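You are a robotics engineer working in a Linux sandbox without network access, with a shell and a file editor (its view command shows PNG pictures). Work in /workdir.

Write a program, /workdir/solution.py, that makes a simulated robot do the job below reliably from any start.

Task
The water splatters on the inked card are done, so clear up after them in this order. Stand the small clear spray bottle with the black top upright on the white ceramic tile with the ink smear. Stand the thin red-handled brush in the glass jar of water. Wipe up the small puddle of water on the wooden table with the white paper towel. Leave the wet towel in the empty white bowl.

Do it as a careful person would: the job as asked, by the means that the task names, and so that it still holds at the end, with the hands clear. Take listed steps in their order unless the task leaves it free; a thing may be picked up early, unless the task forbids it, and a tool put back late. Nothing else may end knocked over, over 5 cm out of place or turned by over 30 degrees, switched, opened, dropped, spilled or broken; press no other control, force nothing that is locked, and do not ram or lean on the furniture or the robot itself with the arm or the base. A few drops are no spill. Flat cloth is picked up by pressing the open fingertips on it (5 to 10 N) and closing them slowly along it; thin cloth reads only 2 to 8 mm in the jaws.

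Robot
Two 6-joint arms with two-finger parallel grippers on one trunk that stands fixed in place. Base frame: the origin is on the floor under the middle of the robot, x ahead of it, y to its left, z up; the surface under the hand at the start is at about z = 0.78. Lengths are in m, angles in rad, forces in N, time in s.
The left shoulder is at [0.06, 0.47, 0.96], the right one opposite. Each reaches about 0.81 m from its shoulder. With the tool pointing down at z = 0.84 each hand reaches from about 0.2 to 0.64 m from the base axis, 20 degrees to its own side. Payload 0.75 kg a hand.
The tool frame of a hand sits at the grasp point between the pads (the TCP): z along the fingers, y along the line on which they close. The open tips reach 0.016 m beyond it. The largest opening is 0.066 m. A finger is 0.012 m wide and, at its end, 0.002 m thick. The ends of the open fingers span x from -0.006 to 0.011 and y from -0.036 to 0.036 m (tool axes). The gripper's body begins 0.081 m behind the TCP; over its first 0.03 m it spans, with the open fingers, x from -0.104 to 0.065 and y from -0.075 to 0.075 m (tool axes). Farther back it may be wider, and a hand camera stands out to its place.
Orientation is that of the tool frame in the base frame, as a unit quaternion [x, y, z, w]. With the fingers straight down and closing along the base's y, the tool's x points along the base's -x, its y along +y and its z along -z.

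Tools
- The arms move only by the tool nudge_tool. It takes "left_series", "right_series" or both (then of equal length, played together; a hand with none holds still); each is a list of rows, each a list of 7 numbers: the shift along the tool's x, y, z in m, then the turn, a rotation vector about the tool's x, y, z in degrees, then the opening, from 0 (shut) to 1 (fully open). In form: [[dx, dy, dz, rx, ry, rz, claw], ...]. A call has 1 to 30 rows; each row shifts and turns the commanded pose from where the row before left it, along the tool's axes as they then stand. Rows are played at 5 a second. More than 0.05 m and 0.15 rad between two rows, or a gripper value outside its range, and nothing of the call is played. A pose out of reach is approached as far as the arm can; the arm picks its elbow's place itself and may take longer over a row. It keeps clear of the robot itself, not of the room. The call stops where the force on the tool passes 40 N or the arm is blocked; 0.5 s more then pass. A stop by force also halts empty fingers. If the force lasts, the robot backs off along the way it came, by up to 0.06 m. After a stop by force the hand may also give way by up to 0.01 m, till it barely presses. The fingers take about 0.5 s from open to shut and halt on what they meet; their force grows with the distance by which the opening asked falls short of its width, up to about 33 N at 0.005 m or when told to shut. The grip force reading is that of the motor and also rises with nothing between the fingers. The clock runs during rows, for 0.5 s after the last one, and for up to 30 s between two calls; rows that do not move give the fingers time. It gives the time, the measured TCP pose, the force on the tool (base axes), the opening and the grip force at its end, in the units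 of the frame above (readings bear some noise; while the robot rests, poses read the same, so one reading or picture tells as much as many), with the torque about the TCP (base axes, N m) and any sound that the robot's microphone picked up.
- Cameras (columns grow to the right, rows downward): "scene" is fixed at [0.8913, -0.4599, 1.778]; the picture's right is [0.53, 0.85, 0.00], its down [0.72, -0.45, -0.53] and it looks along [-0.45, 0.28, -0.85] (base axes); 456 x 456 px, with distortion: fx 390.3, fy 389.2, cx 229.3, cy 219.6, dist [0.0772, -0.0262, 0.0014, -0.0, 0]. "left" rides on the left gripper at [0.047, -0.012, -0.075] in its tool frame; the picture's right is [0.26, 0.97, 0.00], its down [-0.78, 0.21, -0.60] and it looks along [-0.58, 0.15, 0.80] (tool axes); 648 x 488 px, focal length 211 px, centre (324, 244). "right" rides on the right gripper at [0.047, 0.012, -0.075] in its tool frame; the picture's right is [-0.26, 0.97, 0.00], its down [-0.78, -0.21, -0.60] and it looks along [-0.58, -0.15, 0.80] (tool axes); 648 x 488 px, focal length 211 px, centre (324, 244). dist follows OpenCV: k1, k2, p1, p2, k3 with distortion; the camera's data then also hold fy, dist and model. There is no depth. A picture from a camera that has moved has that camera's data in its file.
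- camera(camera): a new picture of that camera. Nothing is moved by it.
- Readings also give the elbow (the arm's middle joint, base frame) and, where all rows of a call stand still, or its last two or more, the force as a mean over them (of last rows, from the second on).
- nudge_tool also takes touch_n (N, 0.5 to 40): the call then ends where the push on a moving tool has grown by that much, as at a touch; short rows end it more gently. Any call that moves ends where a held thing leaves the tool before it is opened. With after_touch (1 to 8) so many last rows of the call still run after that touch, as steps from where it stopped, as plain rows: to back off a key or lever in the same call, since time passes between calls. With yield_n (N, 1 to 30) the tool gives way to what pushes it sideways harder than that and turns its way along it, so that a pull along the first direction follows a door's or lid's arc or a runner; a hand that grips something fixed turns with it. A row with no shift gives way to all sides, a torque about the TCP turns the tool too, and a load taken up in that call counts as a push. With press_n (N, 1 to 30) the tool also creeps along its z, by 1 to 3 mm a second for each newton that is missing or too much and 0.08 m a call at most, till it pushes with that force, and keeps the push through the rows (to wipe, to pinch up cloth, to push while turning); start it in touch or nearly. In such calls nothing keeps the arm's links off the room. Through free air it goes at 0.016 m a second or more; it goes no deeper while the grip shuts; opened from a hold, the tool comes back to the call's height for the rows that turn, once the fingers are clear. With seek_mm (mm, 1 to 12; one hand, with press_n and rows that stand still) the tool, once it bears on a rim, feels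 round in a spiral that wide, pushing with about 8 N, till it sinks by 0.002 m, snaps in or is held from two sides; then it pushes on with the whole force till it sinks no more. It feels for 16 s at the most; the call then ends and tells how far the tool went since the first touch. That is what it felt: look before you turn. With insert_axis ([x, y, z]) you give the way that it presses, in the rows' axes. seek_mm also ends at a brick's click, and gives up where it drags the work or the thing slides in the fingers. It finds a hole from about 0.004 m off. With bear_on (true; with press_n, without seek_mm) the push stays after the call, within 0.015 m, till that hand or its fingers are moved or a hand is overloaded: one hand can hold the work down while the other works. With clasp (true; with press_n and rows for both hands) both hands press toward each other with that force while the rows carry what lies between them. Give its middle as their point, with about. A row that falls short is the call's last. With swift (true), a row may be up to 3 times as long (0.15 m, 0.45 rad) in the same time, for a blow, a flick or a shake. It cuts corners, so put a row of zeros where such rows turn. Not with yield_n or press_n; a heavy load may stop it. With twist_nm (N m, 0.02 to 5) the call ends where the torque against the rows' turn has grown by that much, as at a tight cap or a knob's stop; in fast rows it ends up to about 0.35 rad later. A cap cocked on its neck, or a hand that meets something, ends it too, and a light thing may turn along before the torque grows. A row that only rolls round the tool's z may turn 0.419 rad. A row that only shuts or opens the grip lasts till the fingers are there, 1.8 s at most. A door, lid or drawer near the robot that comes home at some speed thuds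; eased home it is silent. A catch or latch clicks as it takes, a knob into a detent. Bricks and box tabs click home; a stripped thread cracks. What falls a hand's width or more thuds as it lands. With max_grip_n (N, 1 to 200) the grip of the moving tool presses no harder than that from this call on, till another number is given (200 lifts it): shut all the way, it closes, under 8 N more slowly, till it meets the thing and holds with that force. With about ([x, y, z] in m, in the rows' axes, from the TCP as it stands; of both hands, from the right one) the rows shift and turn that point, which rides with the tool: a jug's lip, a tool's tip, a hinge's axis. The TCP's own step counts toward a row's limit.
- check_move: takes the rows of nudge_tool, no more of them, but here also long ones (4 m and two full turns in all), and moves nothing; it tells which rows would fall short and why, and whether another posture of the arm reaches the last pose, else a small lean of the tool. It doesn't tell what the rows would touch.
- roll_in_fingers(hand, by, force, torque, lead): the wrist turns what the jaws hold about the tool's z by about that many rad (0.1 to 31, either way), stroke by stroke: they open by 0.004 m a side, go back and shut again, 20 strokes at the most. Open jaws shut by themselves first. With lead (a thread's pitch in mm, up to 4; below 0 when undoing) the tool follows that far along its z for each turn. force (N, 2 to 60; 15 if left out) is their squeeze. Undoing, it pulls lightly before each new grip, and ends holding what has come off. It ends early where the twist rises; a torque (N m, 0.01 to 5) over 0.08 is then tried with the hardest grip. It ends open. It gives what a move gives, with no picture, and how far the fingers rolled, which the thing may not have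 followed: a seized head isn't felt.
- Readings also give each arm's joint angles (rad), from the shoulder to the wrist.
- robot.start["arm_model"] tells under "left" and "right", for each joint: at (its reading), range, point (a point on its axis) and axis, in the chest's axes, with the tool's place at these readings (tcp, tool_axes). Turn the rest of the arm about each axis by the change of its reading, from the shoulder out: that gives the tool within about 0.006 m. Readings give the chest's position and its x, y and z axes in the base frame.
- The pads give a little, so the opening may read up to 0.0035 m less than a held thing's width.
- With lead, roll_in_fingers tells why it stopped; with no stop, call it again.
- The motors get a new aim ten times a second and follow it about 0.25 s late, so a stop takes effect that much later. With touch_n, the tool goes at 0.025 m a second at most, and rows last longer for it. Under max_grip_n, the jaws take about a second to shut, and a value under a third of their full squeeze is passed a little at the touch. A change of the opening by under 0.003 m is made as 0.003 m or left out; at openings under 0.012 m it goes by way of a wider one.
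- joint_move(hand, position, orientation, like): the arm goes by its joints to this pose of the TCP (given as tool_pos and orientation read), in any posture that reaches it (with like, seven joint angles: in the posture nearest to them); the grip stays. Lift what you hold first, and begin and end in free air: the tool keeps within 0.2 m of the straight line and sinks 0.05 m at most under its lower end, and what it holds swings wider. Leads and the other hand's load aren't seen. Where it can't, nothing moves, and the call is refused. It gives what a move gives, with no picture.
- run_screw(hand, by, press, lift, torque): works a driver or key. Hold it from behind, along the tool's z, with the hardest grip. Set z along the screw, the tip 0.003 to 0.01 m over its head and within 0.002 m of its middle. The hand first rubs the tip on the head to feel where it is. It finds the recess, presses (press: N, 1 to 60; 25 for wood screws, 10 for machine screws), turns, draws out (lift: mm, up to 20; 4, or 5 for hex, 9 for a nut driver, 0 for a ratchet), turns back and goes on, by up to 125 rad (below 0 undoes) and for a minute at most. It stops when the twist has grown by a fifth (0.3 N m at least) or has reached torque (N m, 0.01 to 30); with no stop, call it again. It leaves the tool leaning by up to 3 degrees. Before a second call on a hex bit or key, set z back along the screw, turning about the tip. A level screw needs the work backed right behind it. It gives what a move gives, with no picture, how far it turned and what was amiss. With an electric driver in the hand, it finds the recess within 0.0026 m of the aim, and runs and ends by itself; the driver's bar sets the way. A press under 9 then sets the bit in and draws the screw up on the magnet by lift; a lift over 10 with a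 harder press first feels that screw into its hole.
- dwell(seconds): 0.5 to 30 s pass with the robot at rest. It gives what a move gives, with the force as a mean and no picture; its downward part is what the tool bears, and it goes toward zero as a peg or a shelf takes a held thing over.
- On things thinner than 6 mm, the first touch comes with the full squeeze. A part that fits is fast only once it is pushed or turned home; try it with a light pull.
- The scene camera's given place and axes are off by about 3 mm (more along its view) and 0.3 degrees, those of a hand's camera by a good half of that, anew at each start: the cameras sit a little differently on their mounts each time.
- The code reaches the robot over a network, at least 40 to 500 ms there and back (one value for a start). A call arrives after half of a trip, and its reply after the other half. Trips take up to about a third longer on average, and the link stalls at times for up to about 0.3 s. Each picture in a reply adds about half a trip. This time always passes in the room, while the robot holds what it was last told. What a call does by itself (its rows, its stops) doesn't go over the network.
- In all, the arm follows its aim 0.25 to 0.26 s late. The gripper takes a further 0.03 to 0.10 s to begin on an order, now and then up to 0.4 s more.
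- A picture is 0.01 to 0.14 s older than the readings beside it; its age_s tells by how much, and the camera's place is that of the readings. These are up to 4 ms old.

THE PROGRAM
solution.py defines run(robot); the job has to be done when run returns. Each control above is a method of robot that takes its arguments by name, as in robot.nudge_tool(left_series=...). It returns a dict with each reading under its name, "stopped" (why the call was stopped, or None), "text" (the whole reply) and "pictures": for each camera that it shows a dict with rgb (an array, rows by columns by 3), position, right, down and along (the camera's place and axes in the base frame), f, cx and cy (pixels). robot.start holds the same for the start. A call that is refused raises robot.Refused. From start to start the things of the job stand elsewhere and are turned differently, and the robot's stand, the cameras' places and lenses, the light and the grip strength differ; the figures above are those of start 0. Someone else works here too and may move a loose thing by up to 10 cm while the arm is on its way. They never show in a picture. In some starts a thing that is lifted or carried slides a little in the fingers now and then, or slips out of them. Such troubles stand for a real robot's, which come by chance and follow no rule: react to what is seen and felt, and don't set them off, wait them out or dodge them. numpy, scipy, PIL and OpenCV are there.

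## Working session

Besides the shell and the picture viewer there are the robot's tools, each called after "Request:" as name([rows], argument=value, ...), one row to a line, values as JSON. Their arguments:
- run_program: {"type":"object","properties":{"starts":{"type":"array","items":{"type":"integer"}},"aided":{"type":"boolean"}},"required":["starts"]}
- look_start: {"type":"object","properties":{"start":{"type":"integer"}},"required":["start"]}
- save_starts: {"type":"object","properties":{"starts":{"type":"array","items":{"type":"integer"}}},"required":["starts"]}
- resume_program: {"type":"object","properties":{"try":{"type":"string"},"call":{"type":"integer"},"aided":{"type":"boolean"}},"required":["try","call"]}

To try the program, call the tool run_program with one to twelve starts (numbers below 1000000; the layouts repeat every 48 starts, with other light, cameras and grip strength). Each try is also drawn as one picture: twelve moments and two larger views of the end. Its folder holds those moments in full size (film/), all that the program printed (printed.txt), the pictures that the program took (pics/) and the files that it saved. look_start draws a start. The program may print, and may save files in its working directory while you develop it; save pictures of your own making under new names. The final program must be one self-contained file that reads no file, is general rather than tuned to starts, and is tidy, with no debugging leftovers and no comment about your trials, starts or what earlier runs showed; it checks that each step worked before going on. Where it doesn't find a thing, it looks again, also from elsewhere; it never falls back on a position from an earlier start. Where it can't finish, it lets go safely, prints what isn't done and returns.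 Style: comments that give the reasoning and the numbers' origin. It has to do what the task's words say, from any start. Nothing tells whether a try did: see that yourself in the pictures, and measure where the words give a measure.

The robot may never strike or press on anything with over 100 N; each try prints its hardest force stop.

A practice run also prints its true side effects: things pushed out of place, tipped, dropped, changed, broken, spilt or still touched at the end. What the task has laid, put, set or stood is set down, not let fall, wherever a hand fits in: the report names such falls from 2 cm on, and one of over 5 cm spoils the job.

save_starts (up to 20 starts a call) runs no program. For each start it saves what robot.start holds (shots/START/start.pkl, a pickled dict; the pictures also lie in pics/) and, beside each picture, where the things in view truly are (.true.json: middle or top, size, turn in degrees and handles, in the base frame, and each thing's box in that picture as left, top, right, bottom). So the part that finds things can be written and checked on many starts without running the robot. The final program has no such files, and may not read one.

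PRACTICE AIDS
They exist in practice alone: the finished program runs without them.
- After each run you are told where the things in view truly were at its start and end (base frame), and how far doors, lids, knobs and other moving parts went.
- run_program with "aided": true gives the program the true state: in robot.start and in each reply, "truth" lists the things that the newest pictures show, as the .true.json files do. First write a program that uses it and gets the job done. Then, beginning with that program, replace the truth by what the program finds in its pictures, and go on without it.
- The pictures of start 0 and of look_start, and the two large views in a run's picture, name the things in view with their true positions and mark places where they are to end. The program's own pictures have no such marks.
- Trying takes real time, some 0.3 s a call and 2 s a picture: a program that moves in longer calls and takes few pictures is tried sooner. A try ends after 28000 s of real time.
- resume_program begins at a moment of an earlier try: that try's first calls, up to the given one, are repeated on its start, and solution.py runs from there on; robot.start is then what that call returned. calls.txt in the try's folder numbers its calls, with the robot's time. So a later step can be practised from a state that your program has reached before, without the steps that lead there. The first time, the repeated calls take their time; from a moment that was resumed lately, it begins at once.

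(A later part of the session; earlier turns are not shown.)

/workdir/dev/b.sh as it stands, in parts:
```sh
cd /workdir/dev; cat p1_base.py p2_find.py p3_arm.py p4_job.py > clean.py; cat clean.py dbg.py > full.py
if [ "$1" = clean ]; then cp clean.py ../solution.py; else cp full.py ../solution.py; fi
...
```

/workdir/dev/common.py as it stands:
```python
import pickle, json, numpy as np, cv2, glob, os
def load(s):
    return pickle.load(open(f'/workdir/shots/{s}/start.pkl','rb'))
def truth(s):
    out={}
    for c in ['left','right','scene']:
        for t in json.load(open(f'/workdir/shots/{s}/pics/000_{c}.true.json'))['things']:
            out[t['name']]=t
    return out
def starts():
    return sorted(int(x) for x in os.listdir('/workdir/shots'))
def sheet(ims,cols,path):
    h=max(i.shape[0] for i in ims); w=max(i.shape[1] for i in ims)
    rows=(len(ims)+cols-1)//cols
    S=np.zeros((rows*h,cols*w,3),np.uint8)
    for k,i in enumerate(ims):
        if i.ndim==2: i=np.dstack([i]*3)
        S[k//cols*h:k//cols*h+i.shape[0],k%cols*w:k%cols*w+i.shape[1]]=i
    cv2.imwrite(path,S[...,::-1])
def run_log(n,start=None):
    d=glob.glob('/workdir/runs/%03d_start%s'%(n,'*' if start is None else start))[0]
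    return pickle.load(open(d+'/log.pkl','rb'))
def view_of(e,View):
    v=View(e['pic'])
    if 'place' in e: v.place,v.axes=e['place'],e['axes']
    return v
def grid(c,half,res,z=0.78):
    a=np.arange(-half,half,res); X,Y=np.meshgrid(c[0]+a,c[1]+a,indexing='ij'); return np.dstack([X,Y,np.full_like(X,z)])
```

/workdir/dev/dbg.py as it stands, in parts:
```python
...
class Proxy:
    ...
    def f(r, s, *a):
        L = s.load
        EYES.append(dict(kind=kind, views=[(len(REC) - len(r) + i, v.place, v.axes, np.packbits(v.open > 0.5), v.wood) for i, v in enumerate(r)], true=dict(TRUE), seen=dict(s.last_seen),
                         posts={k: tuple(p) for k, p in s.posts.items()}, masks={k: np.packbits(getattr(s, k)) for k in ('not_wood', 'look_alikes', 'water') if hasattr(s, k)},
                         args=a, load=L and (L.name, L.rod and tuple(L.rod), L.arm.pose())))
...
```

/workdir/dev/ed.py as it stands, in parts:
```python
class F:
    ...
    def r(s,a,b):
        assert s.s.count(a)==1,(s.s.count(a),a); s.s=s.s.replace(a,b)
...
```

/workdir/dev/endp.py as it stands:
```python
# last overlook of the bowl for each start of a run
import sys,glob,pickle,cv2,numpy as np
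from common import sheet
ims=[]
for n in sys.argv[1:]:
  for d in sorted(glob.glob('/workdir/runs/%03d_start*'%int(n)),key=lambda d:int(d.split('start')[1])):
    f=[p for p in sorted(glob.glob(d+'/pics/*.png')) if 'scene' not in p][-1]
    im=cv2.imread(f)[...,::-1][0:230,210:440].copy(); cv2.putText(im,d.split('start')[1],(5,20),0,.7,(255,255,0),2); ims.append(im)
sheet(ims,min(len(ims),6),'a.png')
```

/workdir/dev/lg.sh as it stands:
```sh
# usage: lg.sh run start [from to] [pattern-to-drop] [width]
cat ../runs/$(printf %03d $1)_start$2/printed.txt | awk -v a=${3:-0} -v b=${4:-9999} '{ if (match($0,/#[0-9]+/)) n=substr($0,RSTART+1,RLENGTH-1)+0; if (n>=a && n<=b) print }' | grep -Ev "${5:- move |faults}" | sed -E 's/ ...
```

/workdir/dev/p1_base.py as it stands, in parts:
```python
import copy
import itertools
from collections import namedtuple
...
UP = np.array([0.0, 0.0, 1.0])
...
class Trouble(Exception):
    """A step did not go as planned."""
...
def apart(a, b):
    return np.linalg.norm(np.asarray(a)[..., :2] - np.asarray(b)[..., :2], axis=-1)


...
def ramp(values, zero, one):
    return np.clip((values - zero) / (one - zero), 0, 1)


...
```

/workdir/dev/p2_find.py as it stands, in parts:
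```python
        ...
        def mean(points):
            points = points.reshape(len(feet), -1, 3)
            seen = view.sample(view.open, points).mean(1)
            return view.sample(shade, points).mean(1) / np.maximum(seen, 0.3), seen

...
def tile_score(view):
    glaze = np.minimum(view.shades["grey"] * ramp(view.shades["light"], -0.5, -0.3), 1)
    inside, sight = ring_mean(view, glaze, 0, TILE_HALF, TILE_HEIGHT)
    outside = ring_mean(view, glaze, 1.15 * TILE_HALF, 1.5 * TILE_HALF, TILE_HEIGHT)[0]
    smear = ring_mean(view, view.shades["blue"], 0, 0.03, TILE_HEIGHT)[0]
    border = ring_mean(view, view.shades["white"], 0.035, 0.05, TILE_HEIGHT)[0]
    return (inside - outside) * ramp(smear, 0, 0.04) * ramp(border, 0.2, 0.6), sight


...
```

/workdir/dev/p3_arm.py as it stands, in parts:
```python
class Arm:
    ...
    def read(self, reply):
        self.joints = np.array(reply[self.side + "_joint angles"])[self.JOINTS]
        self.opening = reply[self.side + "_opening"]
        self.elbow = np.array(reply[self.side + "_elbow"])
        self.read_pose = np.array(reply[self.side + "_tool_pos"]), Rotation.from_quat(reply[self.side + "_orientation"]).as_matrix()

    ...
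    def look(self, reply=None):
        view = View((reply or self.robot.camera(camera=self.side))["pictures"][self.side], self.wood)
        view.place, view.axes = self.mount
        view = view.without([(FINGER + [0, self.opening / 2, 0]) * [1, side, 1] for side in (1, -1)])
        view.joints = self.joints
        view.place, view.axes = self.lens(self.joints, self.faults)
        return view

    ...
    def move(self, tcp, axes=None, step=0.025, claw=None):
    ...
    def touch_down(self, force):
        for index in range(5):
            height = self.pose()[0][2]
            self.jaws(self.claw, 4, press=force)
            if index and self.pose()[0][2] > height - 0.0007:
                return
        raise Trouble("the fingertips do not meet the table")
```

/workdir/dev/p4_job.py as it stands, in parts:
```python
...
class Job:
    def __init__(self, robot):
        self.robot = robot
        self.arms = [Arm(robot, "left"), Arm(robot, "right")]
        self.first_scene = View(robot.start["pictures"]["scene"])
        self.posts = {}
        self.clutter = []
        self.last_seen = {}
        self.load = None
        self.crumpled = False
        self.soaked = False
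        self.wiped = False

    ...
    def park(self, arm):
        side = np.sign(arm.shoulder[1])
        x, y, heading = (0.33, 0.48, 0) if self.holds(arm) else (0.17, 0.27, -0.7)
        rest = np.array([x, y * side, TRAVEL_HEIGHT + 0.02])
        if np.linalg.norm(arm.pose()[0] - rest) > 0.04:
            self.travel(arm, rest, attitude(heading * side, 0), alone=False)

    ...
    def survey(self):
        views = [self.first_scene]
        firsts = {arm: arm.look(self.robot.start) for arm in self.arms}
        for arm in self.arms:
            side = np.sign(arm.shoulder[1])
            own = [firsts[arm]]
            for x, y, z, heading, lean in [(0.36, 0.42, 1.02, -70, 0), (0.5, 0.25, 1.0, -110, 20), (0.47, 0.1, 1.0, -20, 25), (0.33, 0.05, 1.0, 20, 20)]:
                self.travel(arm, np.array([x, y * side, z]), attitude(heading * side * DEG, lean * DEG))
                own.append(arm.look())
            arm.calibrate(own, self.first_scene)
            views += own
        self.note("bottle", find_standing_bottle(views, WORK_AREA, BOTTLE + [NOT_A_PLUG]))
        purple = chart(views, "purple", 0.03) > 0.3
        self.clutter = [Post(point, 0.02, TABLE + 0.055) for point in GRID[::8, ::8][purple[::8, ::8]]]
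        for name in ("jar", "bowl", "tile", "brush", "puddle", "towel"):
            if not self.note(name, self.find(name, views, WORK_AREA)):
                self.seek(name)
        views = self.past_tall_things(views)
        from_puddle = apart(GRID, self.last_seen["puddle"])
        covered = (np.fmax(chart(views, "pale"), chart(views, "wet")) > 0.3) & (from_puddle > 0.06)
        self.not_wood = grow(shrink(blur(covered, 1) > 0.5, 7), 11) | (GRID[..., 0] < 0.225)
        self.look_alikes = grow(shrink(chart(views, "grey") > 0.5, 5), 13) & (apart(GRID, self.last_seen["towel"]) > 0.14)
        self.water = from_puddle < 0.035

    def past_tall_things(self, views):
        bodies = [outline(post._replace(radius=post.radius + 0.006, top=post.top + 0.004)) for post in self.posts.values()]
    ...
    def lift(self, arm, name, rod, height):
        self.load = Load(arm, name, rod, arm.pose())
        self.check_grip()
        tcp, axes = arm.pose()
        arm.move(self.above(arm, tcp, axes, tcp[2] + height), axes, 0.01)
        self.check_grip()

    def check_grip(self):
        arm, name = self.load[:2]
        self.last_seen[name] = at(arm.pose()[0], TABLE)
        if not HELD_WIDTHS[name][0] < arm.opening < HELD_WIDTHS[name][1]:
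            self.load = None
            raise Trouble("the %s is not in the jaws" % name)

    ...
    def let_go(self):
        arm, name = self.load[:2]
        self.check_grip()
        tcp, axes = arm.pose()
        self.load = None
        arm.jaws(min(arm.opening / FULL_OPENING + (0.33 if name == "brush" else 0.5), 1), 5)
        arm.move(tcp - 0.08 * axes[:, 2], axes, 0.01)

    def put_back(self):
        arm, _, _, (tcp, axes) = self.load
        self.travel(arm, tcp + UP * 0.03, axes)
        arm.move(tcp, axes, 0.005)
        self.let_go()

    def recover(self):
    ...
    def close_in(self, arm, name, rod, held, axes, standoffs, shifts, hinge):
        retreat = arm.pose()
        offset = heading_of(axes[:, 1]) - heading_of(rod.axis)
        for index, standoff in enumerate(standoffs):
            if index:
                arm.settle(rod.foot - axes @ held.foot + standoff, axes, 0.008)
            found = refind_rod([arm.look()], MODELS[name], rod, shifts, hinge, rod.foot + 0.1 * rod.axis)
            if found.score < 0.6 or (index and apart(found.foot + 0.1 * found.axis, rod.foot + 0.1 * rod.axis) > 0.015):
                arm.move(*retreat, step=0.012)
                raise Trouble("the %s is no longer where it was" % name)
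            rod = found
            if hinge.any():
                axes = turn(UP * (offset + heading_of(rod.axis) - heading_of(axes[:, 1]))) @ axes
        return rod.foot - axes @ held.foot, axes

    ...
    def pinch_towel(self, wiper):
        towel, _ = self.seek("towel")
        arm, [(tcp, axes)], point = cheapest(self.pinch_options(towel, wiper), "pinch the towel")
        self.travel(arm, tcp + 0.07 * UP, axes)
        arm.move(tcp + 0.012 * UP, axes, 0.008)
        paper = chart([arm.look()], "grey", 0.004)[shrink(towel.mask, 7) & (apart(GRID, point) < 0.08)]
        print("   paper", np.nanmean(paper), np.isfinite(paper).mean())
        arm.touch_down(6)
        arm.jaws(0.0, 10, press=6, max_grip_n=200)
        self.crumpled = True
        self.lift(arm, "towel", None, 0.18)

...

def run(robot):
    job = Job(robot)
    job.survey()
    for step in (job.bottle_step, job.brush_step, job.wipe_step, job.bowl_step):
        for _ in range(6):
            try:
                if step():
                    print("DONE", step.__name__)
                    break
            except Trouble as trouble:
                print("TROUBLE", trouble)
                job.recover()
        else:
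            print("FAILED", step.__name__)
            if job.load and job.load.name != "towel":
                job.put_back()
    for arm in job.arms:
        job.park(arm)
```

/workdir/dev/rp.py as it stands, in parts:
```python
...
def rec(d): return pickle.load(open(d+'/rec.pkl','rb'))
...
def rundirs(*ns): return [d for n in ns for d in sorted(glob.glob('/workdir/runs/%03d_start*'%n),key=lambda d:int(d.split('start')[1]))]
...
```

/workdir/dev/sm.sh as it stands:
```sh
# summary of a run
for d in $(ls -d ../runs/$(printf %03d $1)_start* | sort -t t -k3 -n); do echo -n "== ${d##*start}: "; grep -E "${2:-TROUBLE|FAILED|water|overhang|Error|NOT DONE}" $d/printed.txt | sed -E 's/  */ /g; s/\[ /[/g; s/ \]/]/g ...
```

View /workdir/dev/a.png

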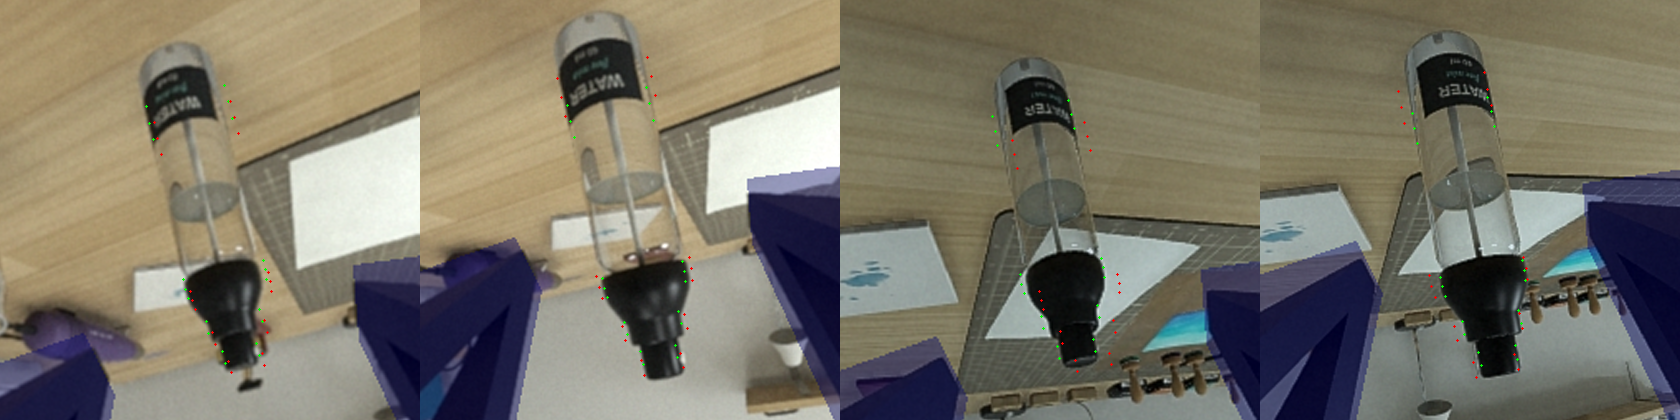

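```bash
cd /workdir/dev && sh lg.sh 15 17 19 75 "faults| move " 130; for s in 17 19 20; do echo == $s; grep -B7 -A4 "do not meet" ../runs/015_start$s/printed.txt | sed -E 's/  */ /g' | cut -c1-140; done
```

```text
 still tile .85 .85 sight 2.00 [0 2 0]
 #22 note tile True .848 [.668 -.098 .78] TRUE [.66 -.11 .783] tilt 0
 #22 note bottle True .735 [.428 .014 .78] [0 0 1] TRUE [.42 .0 .831] tilt 0
 #26 refind bottle .97 c [.433 .007 .831] d [5 -7 -4] ang .0 tilt 0 TRUE [.42 .0 .831] tilt 0
 #28 refind bottle .95 c [.432 .009 .833] d [-2 1 3] ang .0 tilt 0 TRUE [.42 .0 .831] tilt 0
 #30 refind bottle .90 c [.429 .01 .835] d [-3 2 2] ang .0 tilt 0 TRUE [.42 .0 .831] tilt 0
#33 92s r jaws (.0 4)  [.428 .011 .861] q[1.2 1 .9 -.9 1.3 1.9] F[0 4 1] o.0296
 still tile .84 .84 sight 1.75 [0 2 0]
 #39 note tile True .838 [.668 -.095 .78] TRUE [.66 -.11 .783] tilt 0
 #39 refind brush .92 c [.669 -.095 .905] d [-6 -3 -1] ang 6.5 tilt 6 TRUE [.285 -.345 .784] tilt 0
 INHAND bottle [25 5 19] belief [19 0 14] tilt 1
 still tile .22 .22 sight 1.73 [7 5 0]
 #43 note tile False .223 [.668 -.095 .78] TRUE [.66 -.11 .783] tilt 0
#49 122s r jaws (.9454545454545454 5)  [.43 .01 .855] q[1.2 1 .9 -.9 1.3 1.9] F[-2 -4 3] o.0624
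 #54 note tile True .889 [.668 -.103 .78] TRUE [.66 -.11 .783] tilt 0
TROUBLE the tile had to be looked for
#55 132s l jaws (1.0 2)  [.168 .274 1.039] q[1.1 -.4 2.1 -0 1.5 .3] F[2 -4 -1] o.0659
#56 133s r jaws (1.0 2)  [.575 -.154 1.021] q[.5 .5 1.1 .1 1.1 0] F[-4 -1 1] o.0659
 still tile .86 .86 sight 2.00 [0 2 0]
 #60 note tile True .861 [.668 -.1 .78] TRUE [.66 -.11 .783] tilt 0
 #60 note bottle True .744 [.431 .015 .78] [0 0 1] TRUE [.422 .002 .831] tilt 0
 #64 refind bottle .97 c [.433 .011 .832] d [3 -4 -3] ang .0 tilt 0 TRUE [.422 .002 .831] tilt 0
 #68 refind bottle .92 c [.423 .018 .834] d [-11 7 2] ang .0 tilt 0 TRUE [.422 .002 .831] tilt 0
 #71 refind bottle .90 c [.432 .013 .835] d [9 -5 1] ang .0 tilt 0 TRUE [.422 .002 .831] tilt 0
#75 161s r jaws (.0 4)  [.432 .011 .859] q[1.2 1 .9 -.9 1.3 1.8] F[0 1 -1] o.0292
== 17
#166 320s l move [0.414 0.191 1.02 ] err [1 0 1] 0.4 lean 0 q[ 0.7 0.3 1.3 -0. 1.5 -0. ] F[ 18 -16 4] o0.0019
#167 324s l move [0.414 0.191 0.808] err [1 2 3] 0.8 lean 0 q[ 0.7 0.6 1.6 -0. 1. -0. ] F[ 4 -2 6] o0.0019
#168 325s l jaws (0.0, 4) {'press': 3} [0.415 0.193 0.807] q[ 0.7 0.6 1.6 -0. 0.9 -0. ] F[ 3 -3 6] o0.0019
#169 326s l jaws (0.0, 4) {'press': 3} [0.415 0.192 0.804] q[ 0.7 0.6 1.6 -0. 0.9 -0. ] F[ 3 -3 6] o0.0019
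#170 327s l jaws (0.0, 4) {'press': 3} [0.415 0.193 0.801] q[ 0.7 0.6 1.6 -0. 0.9 -0. ] F[ 3 -1 6] o0.0019
#171 328s l jaws (0.0, 4) {'press': 3} [0.415 0.192 0.798] q[ 0.7 0.6 1.6 -0. 0.9 -0. ] F[ 2 -1 7] o0.0019
#172 329s l jaws (0.0, 4) {'press': 3} [0.415 0.193 0.797] q[ 0.7 0.6 1.6 -0. 0.9 -0. ] F[ 2 -1 10] o0.0019
TROUBLE the fingertips do not meet the table
#173 330s l jaws (0.0, 2) {} [0.415 0.193 0.797] q[ 0.7 0.6 1.6 -0. 0.9 -0. ] F[ 1 -1 12] o0.0019
#174 331s l move [0.415 0.193 0.836] err [-1 0 -4] 0.3 lean 0 q[ 0.7 0.5 1.6 -0. 1. -0. ] F[ 0 1 -9] o0.0019
#175 332s r jaws (1.0, 2) {} [ 0.168 -0.274 1.038] q[ 1.1 -0.5 2.1 0. 1.5 0.4] F[1 2 0] o0.0659
#176 335s l move [0.414 0.193 1.02 ] err [-2 0 1] lean 0 q[ 0.7 0.3 1.3 -0. 1.6 -0. ] F[ 0 0 -8] o0.0019
== 19
#127 298s l move [0.411 0.165 1.02 ] err [1 0 0] 0.7 lean 1 q[ 0.7 0.3 1.3 -0. 1.5 0. ] F[ 8 -8 -1] o0.0024
#128 303s l move [0.411 0.165 0.808] err [2 4 3] 0.6 lean 0 q[ 0.7 0.6 1.6 -0. 0.9 0.1] F[ 3 -2 6] o0.0024
#129 304s l jaws (0.0, 4) {'press': 3} [0.412 0.169 0.807] q[ 0.7 0.6 1.6 -0. 0.9 0.1] F[ 4 -2 7] o0.0024
#130 305s l jaws (0.0, 4) {'press': 3} [0.412 0.169 0.803] q[ 0.7 0.6 1.6 -0. 0.9 0.1] F[ 2 -3 6] o0.0024
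#131 307s l jaws (0.0, 4) {'press': 3} [0.413 0.169 0.8 ] q[ 0.7 0.6 1.6 -0. 0.9 0.1] F[ 2 -1 6] o0.0024
#132 308s l jaws (0.0, 4) {'press': 3} [0.413 0.168 0.797] q[ 0.7 0.6 1.6 -0. 0.9 0.1] F[-2 1 7] o0.0024
#133 309s l jaws (0.0, 4) {'press': 3} [0.412 0.168 0.795] q[ 0.7 0.6 1.6 -0. 0.9 0.1] F[-2 2 11] o0.0024
TROUBLE the fingertips do not meet the table
#134 311s l jaws (0.0, 2) {} [0.412 0.168 0.795] q[ 0.7 0.6 1.6 -0. 0.9 0.1] F[-3 2 10] o0.0024
#135 312s l move [0.412 0.168 0.835] err [ 1 0 -4] 0.2 lean 0 q[ 0.7 0.5 1.6 -0. 1. 0.1] F[-1 2 -9] o0.0024
#136 314s r jaws (1.0, 2) {} [ 0.167 -0.273 1.04 ] q[ 1.1 -0.4 2.1 -0.1 1.5 0.4] F[1 0 0] o0.0659
#137 316s l move [0.412 0.168 1.02 ] err [-2 0 1] lean 0 q[ 0.7 0.3 1.3 -0. 1.5 0. ] F[-1 2 -8] o0.0024
== 20
#139 297s l move [0.403 0.178 1.02 ] err [-1 -1 0] 0.5 lean 0 q[ 0.7 0.3 1.2 0.1 1.6 -0. ] F[-15 13 -8] o0.0022
#140 301s l move [0.403 0.178 0.808] err [ 0 -1 -1] 0.4 lean 0 q[ 0.7 0.6 1.6 0.1 1. -0. ] F[ 3 -4 4] o0.0022
#141 302s l jaws (0.0, 4) {'press': 3} [0.403 0.177 0.803] q[ 0.7 0.6 1.6 0.1 1. -0. ] F[ 3 -3 6] o0.0022
#142 304s l jaws (0.0, 4) {'press': 3} [0.403 0.177 0.8 ] q[ 0.7 0.6 1.6 0.1 0.9 -0. ] F[ 3 -3 6] o0.0022
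#143 305s l jaws (0.0, 4) {'press': 3} [0.403 0.177 0.796] q[ 0.7 0.6 1.6 0.1 0.9 -0. ] F[ 3 -3 5] o0.0022
#144 306s l jaws (0.0, 4) {'press': 3} [0.403 0.177 0.794] q[ 0.7 0.6 1.6 0.1 0.9 -0. ] F[ 5 -3 6] o0.0022
#145 307s l jaws (0.0, 4) {'press': 3} [0.403 0.177 0.794] q[ 0.7 0.6 1.6 0.1 0.9 -0. ] F[-2 3 8] o0.0022
TROUBLE the fingertips do not meet the table
#146 308s l jaws (0.0, 2) {} [0.403 0.177 0.794] q[ 0.7 0.6 1.6 0.1 0.9 -0. ] F[-3 2 10] o0.0022
#147 309s l move [0.403 0.177 0.832] err [ 0 0 -3] 0.4 lean 0 q[ 0.7 0.5 1.6 0.1 1. -0. ] F[ -2 2 -10] o0.0022
#148 311s r jaws (1.0, 2) {} [ 0.168 -0.274 1.039] q[ 1.1 -0.4 2. -0.1 1.5 0.4] F[2 1 0] o0.0656
#149 313s l move [0.403 0.177 1.02 ] err [-2 2 3] lean 0 q[ 0.7 0.3 1.2 0.1 1.6 -0. ] F[ 6 -5 -3] o0.0022
```

```bash
cd /workdir/dev && sh sm.sh 15 "paper"; python endp.py 15; python - <<'E'
from rp import *
for d in rundirs(15):
    R=rec(d); out=[]
    for i,(n,kw,rep) in enumerate(R):
        if 'max_grip_n' in kw:
            s='left' if 'left_series' in kw else 'right'; out.append((round(rep[s+'_opening']*1e3,1),rep[s+'_gripper_force'],R[i+1][2][s+'_gripper_force']))
    print(d[-8:],out)
E
```

```text
== 11:  paper 1.0 0.744| paper 1.0 0.809|
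== 17:  paper 1.0 0.746| paper 1.0 0.79|
== 18:  paper 1.0 0.775| paper 1.0 0.906|
== 19:  paper 1.0 0.778| paper 0.999 0.877|
== 20:  paper 1.0 0.781| paper 1.0 0.749|
== 21:  paper 1.0 0.814| paper 1.0 0.811|
== 22:  paper 1.0 0.564| paper 0.999 0.773|
== 24:  paper 1.0 0.632| paper 1.0 0.768|
_start11 [(6.7, 22.9, 22.8), (1.7, 23.0, 22.6), (2.6, 6.4, 4.6)]
_start17 [(29.6, 22.9, 23.1), (29.2, 23.2, 23.0), (6.5, 33.0, 32.4), (2.1, 4.8, 4.8), (1.9, 32.9, 33.3)]
_start18 [(29.4, 23.1, 22.2), (6.4, 33.0, 33.4), (1.6, 33.1, 32.7), (2.2, 9.0, 8.8)]
_start19 [(29.8, 22.6, 23.1), (6.9, 33.4, 33.0), (1.8, 32.9, 33.0), (2.9, 6.3, 5.0)]
_start20 [(29.2, 22.9, 22.9), (6.6, 33.1, 32.9), (1.9, 32.7, 32.6), (3.6, 4.4, 32.6)]
_start21 [(27.1, 22.5, 22.0), (6.6, 33.0, 33.5), (1.8, 33.0, 32.4), (1.9, 33.2, 33.1)]
_start22 [(29.4, 22.9, 22.9), (6.6, 33.1, 32.7), (2.0, 5.8, 6.3), (3.3, 5.4, 3.3)]
_start24 [(29.0, 23.0, 22.9), (6.6, 32.8, 33.0), (1.8, 33.6, 33.0), (3.8, 4.1, 33.1)]
```

View /workdir/dev/a.png

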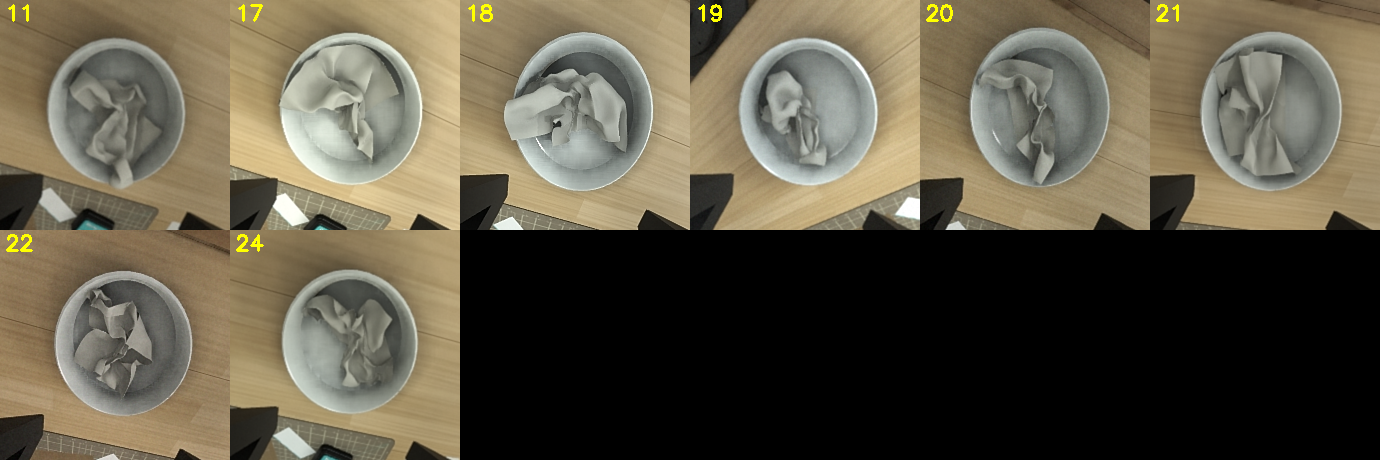

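```bash
cd /workdir/dev && cat ed.py && mkdir -p old3 && cp p?_*.py dbg.py old3/ && python - <<'E'
from ed import F
with F('p2_find.py') as f:
    f.r("return (inside - outside) * ramp(smear, 0, 0.04) * ramp(border, 0.2, 0.6), sight","return (inside - outside) * ramp(smear, -0.04, 0.04) * ramp(border, 0.2, 0.6), sight")
with F('p3_arm.py') as f:
    f.r("for index in range(5):\n            height","for index in range(12):\n            height")
with F('p4_job.py') as f:
    f.r("""            if found.score < 0.6 or (index and apart(found.foot + 0.1 * found.axis, rod.foot + 0.1 * rod.axis) > 0.015):
""","""            aside = (found.foot - rod.foot + 0.1 * (found.axis - rod.axis)) @ axes[:, 1]
            if found.score < 0.6 or (index and abs(aside) > 0.012):
""")
    f.r("""        self.posts = {}
""","""        self.first_views = {arm: arm.look(robot.start) for arm in self.arms}
        self.posts = {}
""")
    f.r("""        firsts = {arm: arm.look(self.robot.start) for arm in self.arms}
""","")
    f.r("own = [firsts[arm]]","own = [self.first_views[arm]]")
    f.r("""        self.water = from_puddle < 0.035
""","""        self.water = from_puddle < 0.035
        return True
""")
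    f.r("""        arm.move(tcp, axes, 0.005)
        self.let_go()
""","""        arm.move(tcp + UP * 0.005, axes, 0.005)
        arm.touch_down(2)
        self.let_go()
""")
    f.r("""        print("   paper", np.nanmean(paper), np.isfinite(paper).mean())
""","""        print("   paper", np.nanmean(paper), np.isfinite(paper).mean())
        if np.sum(paper < 0.5) > 0.3 * np.isfinite(paper).sum():
            raise Trouble("the towel is no longer where it was")
""")
    s=open('p4_job.py').read()
with F('p4_job.py') as f:
    pass
s=open('p4_job.py').read()
i=s.index('\n\ndef run(robot):')
s=s[:i]+'''
    def finish(self):
        if self.load:
            self.put_back()
        for arm in self.arms:
            self.park(arm)
        return True

    def persist(self, step):
        for _ in range(7):
            try:
                if step():
                    return True
            except (Trouble, self.robot.Refused) as trouble:
                print("TROUBLE", trouble)
                with contextlib.suppress(Trouble, self.robot.Refused):
                    self.recover()
        return False


def run(robot):
    job = Job(robot)
    steps = [(job.survey, "find the things"),
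             (job.bottle_step, "stand the bottle on the tile"),
             (job.brush_step, "stand the brush in the jar"),
             (job.wipe_step, "wipe up the puddle"),
             (job.bowl_step, "leave the towel in the bowl")]
    while steps and job.persist(steps[0][0]):
        steps.pop(0)
    if not job.persist(job.finish):
        steps.append((job.finish, "take the hands clear"))
    for _, words in steps:
        print("NOT DONE:", words)
'''
open('p4_job.py','w').write(s)
with F('p4_job.py') as f:
    f.r("""                try:
                    self.check_grip()
                except Trouble:
                    pass
""","""                with contextlib.suppress(Trouble):
                    self.check_grip()
""")
with F('p1_base.py') as f:
    f.r("import copy\n","import contextlib\nimport copy\n")
E
sh b.sh
```

```text
class F:
    def __init__(s,p): s.p=p; s.s=open(p).read()
    def __enter__(s): return s
    def __exit__(s,t,*a):
        if t is None: open(s.p,'w').write(s.s)
    def r(s,a,b):
        assert s.s.count(a)==1,(s.s.count(a),a); s.s=s.s.replace(a,b)
    def cut(s,a,b,new):
        i=s.s.index(a); j=s.s.index(b,i+1) if b else len(s.s); s.s=s.s[:i]+new+s.s[j:]
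```

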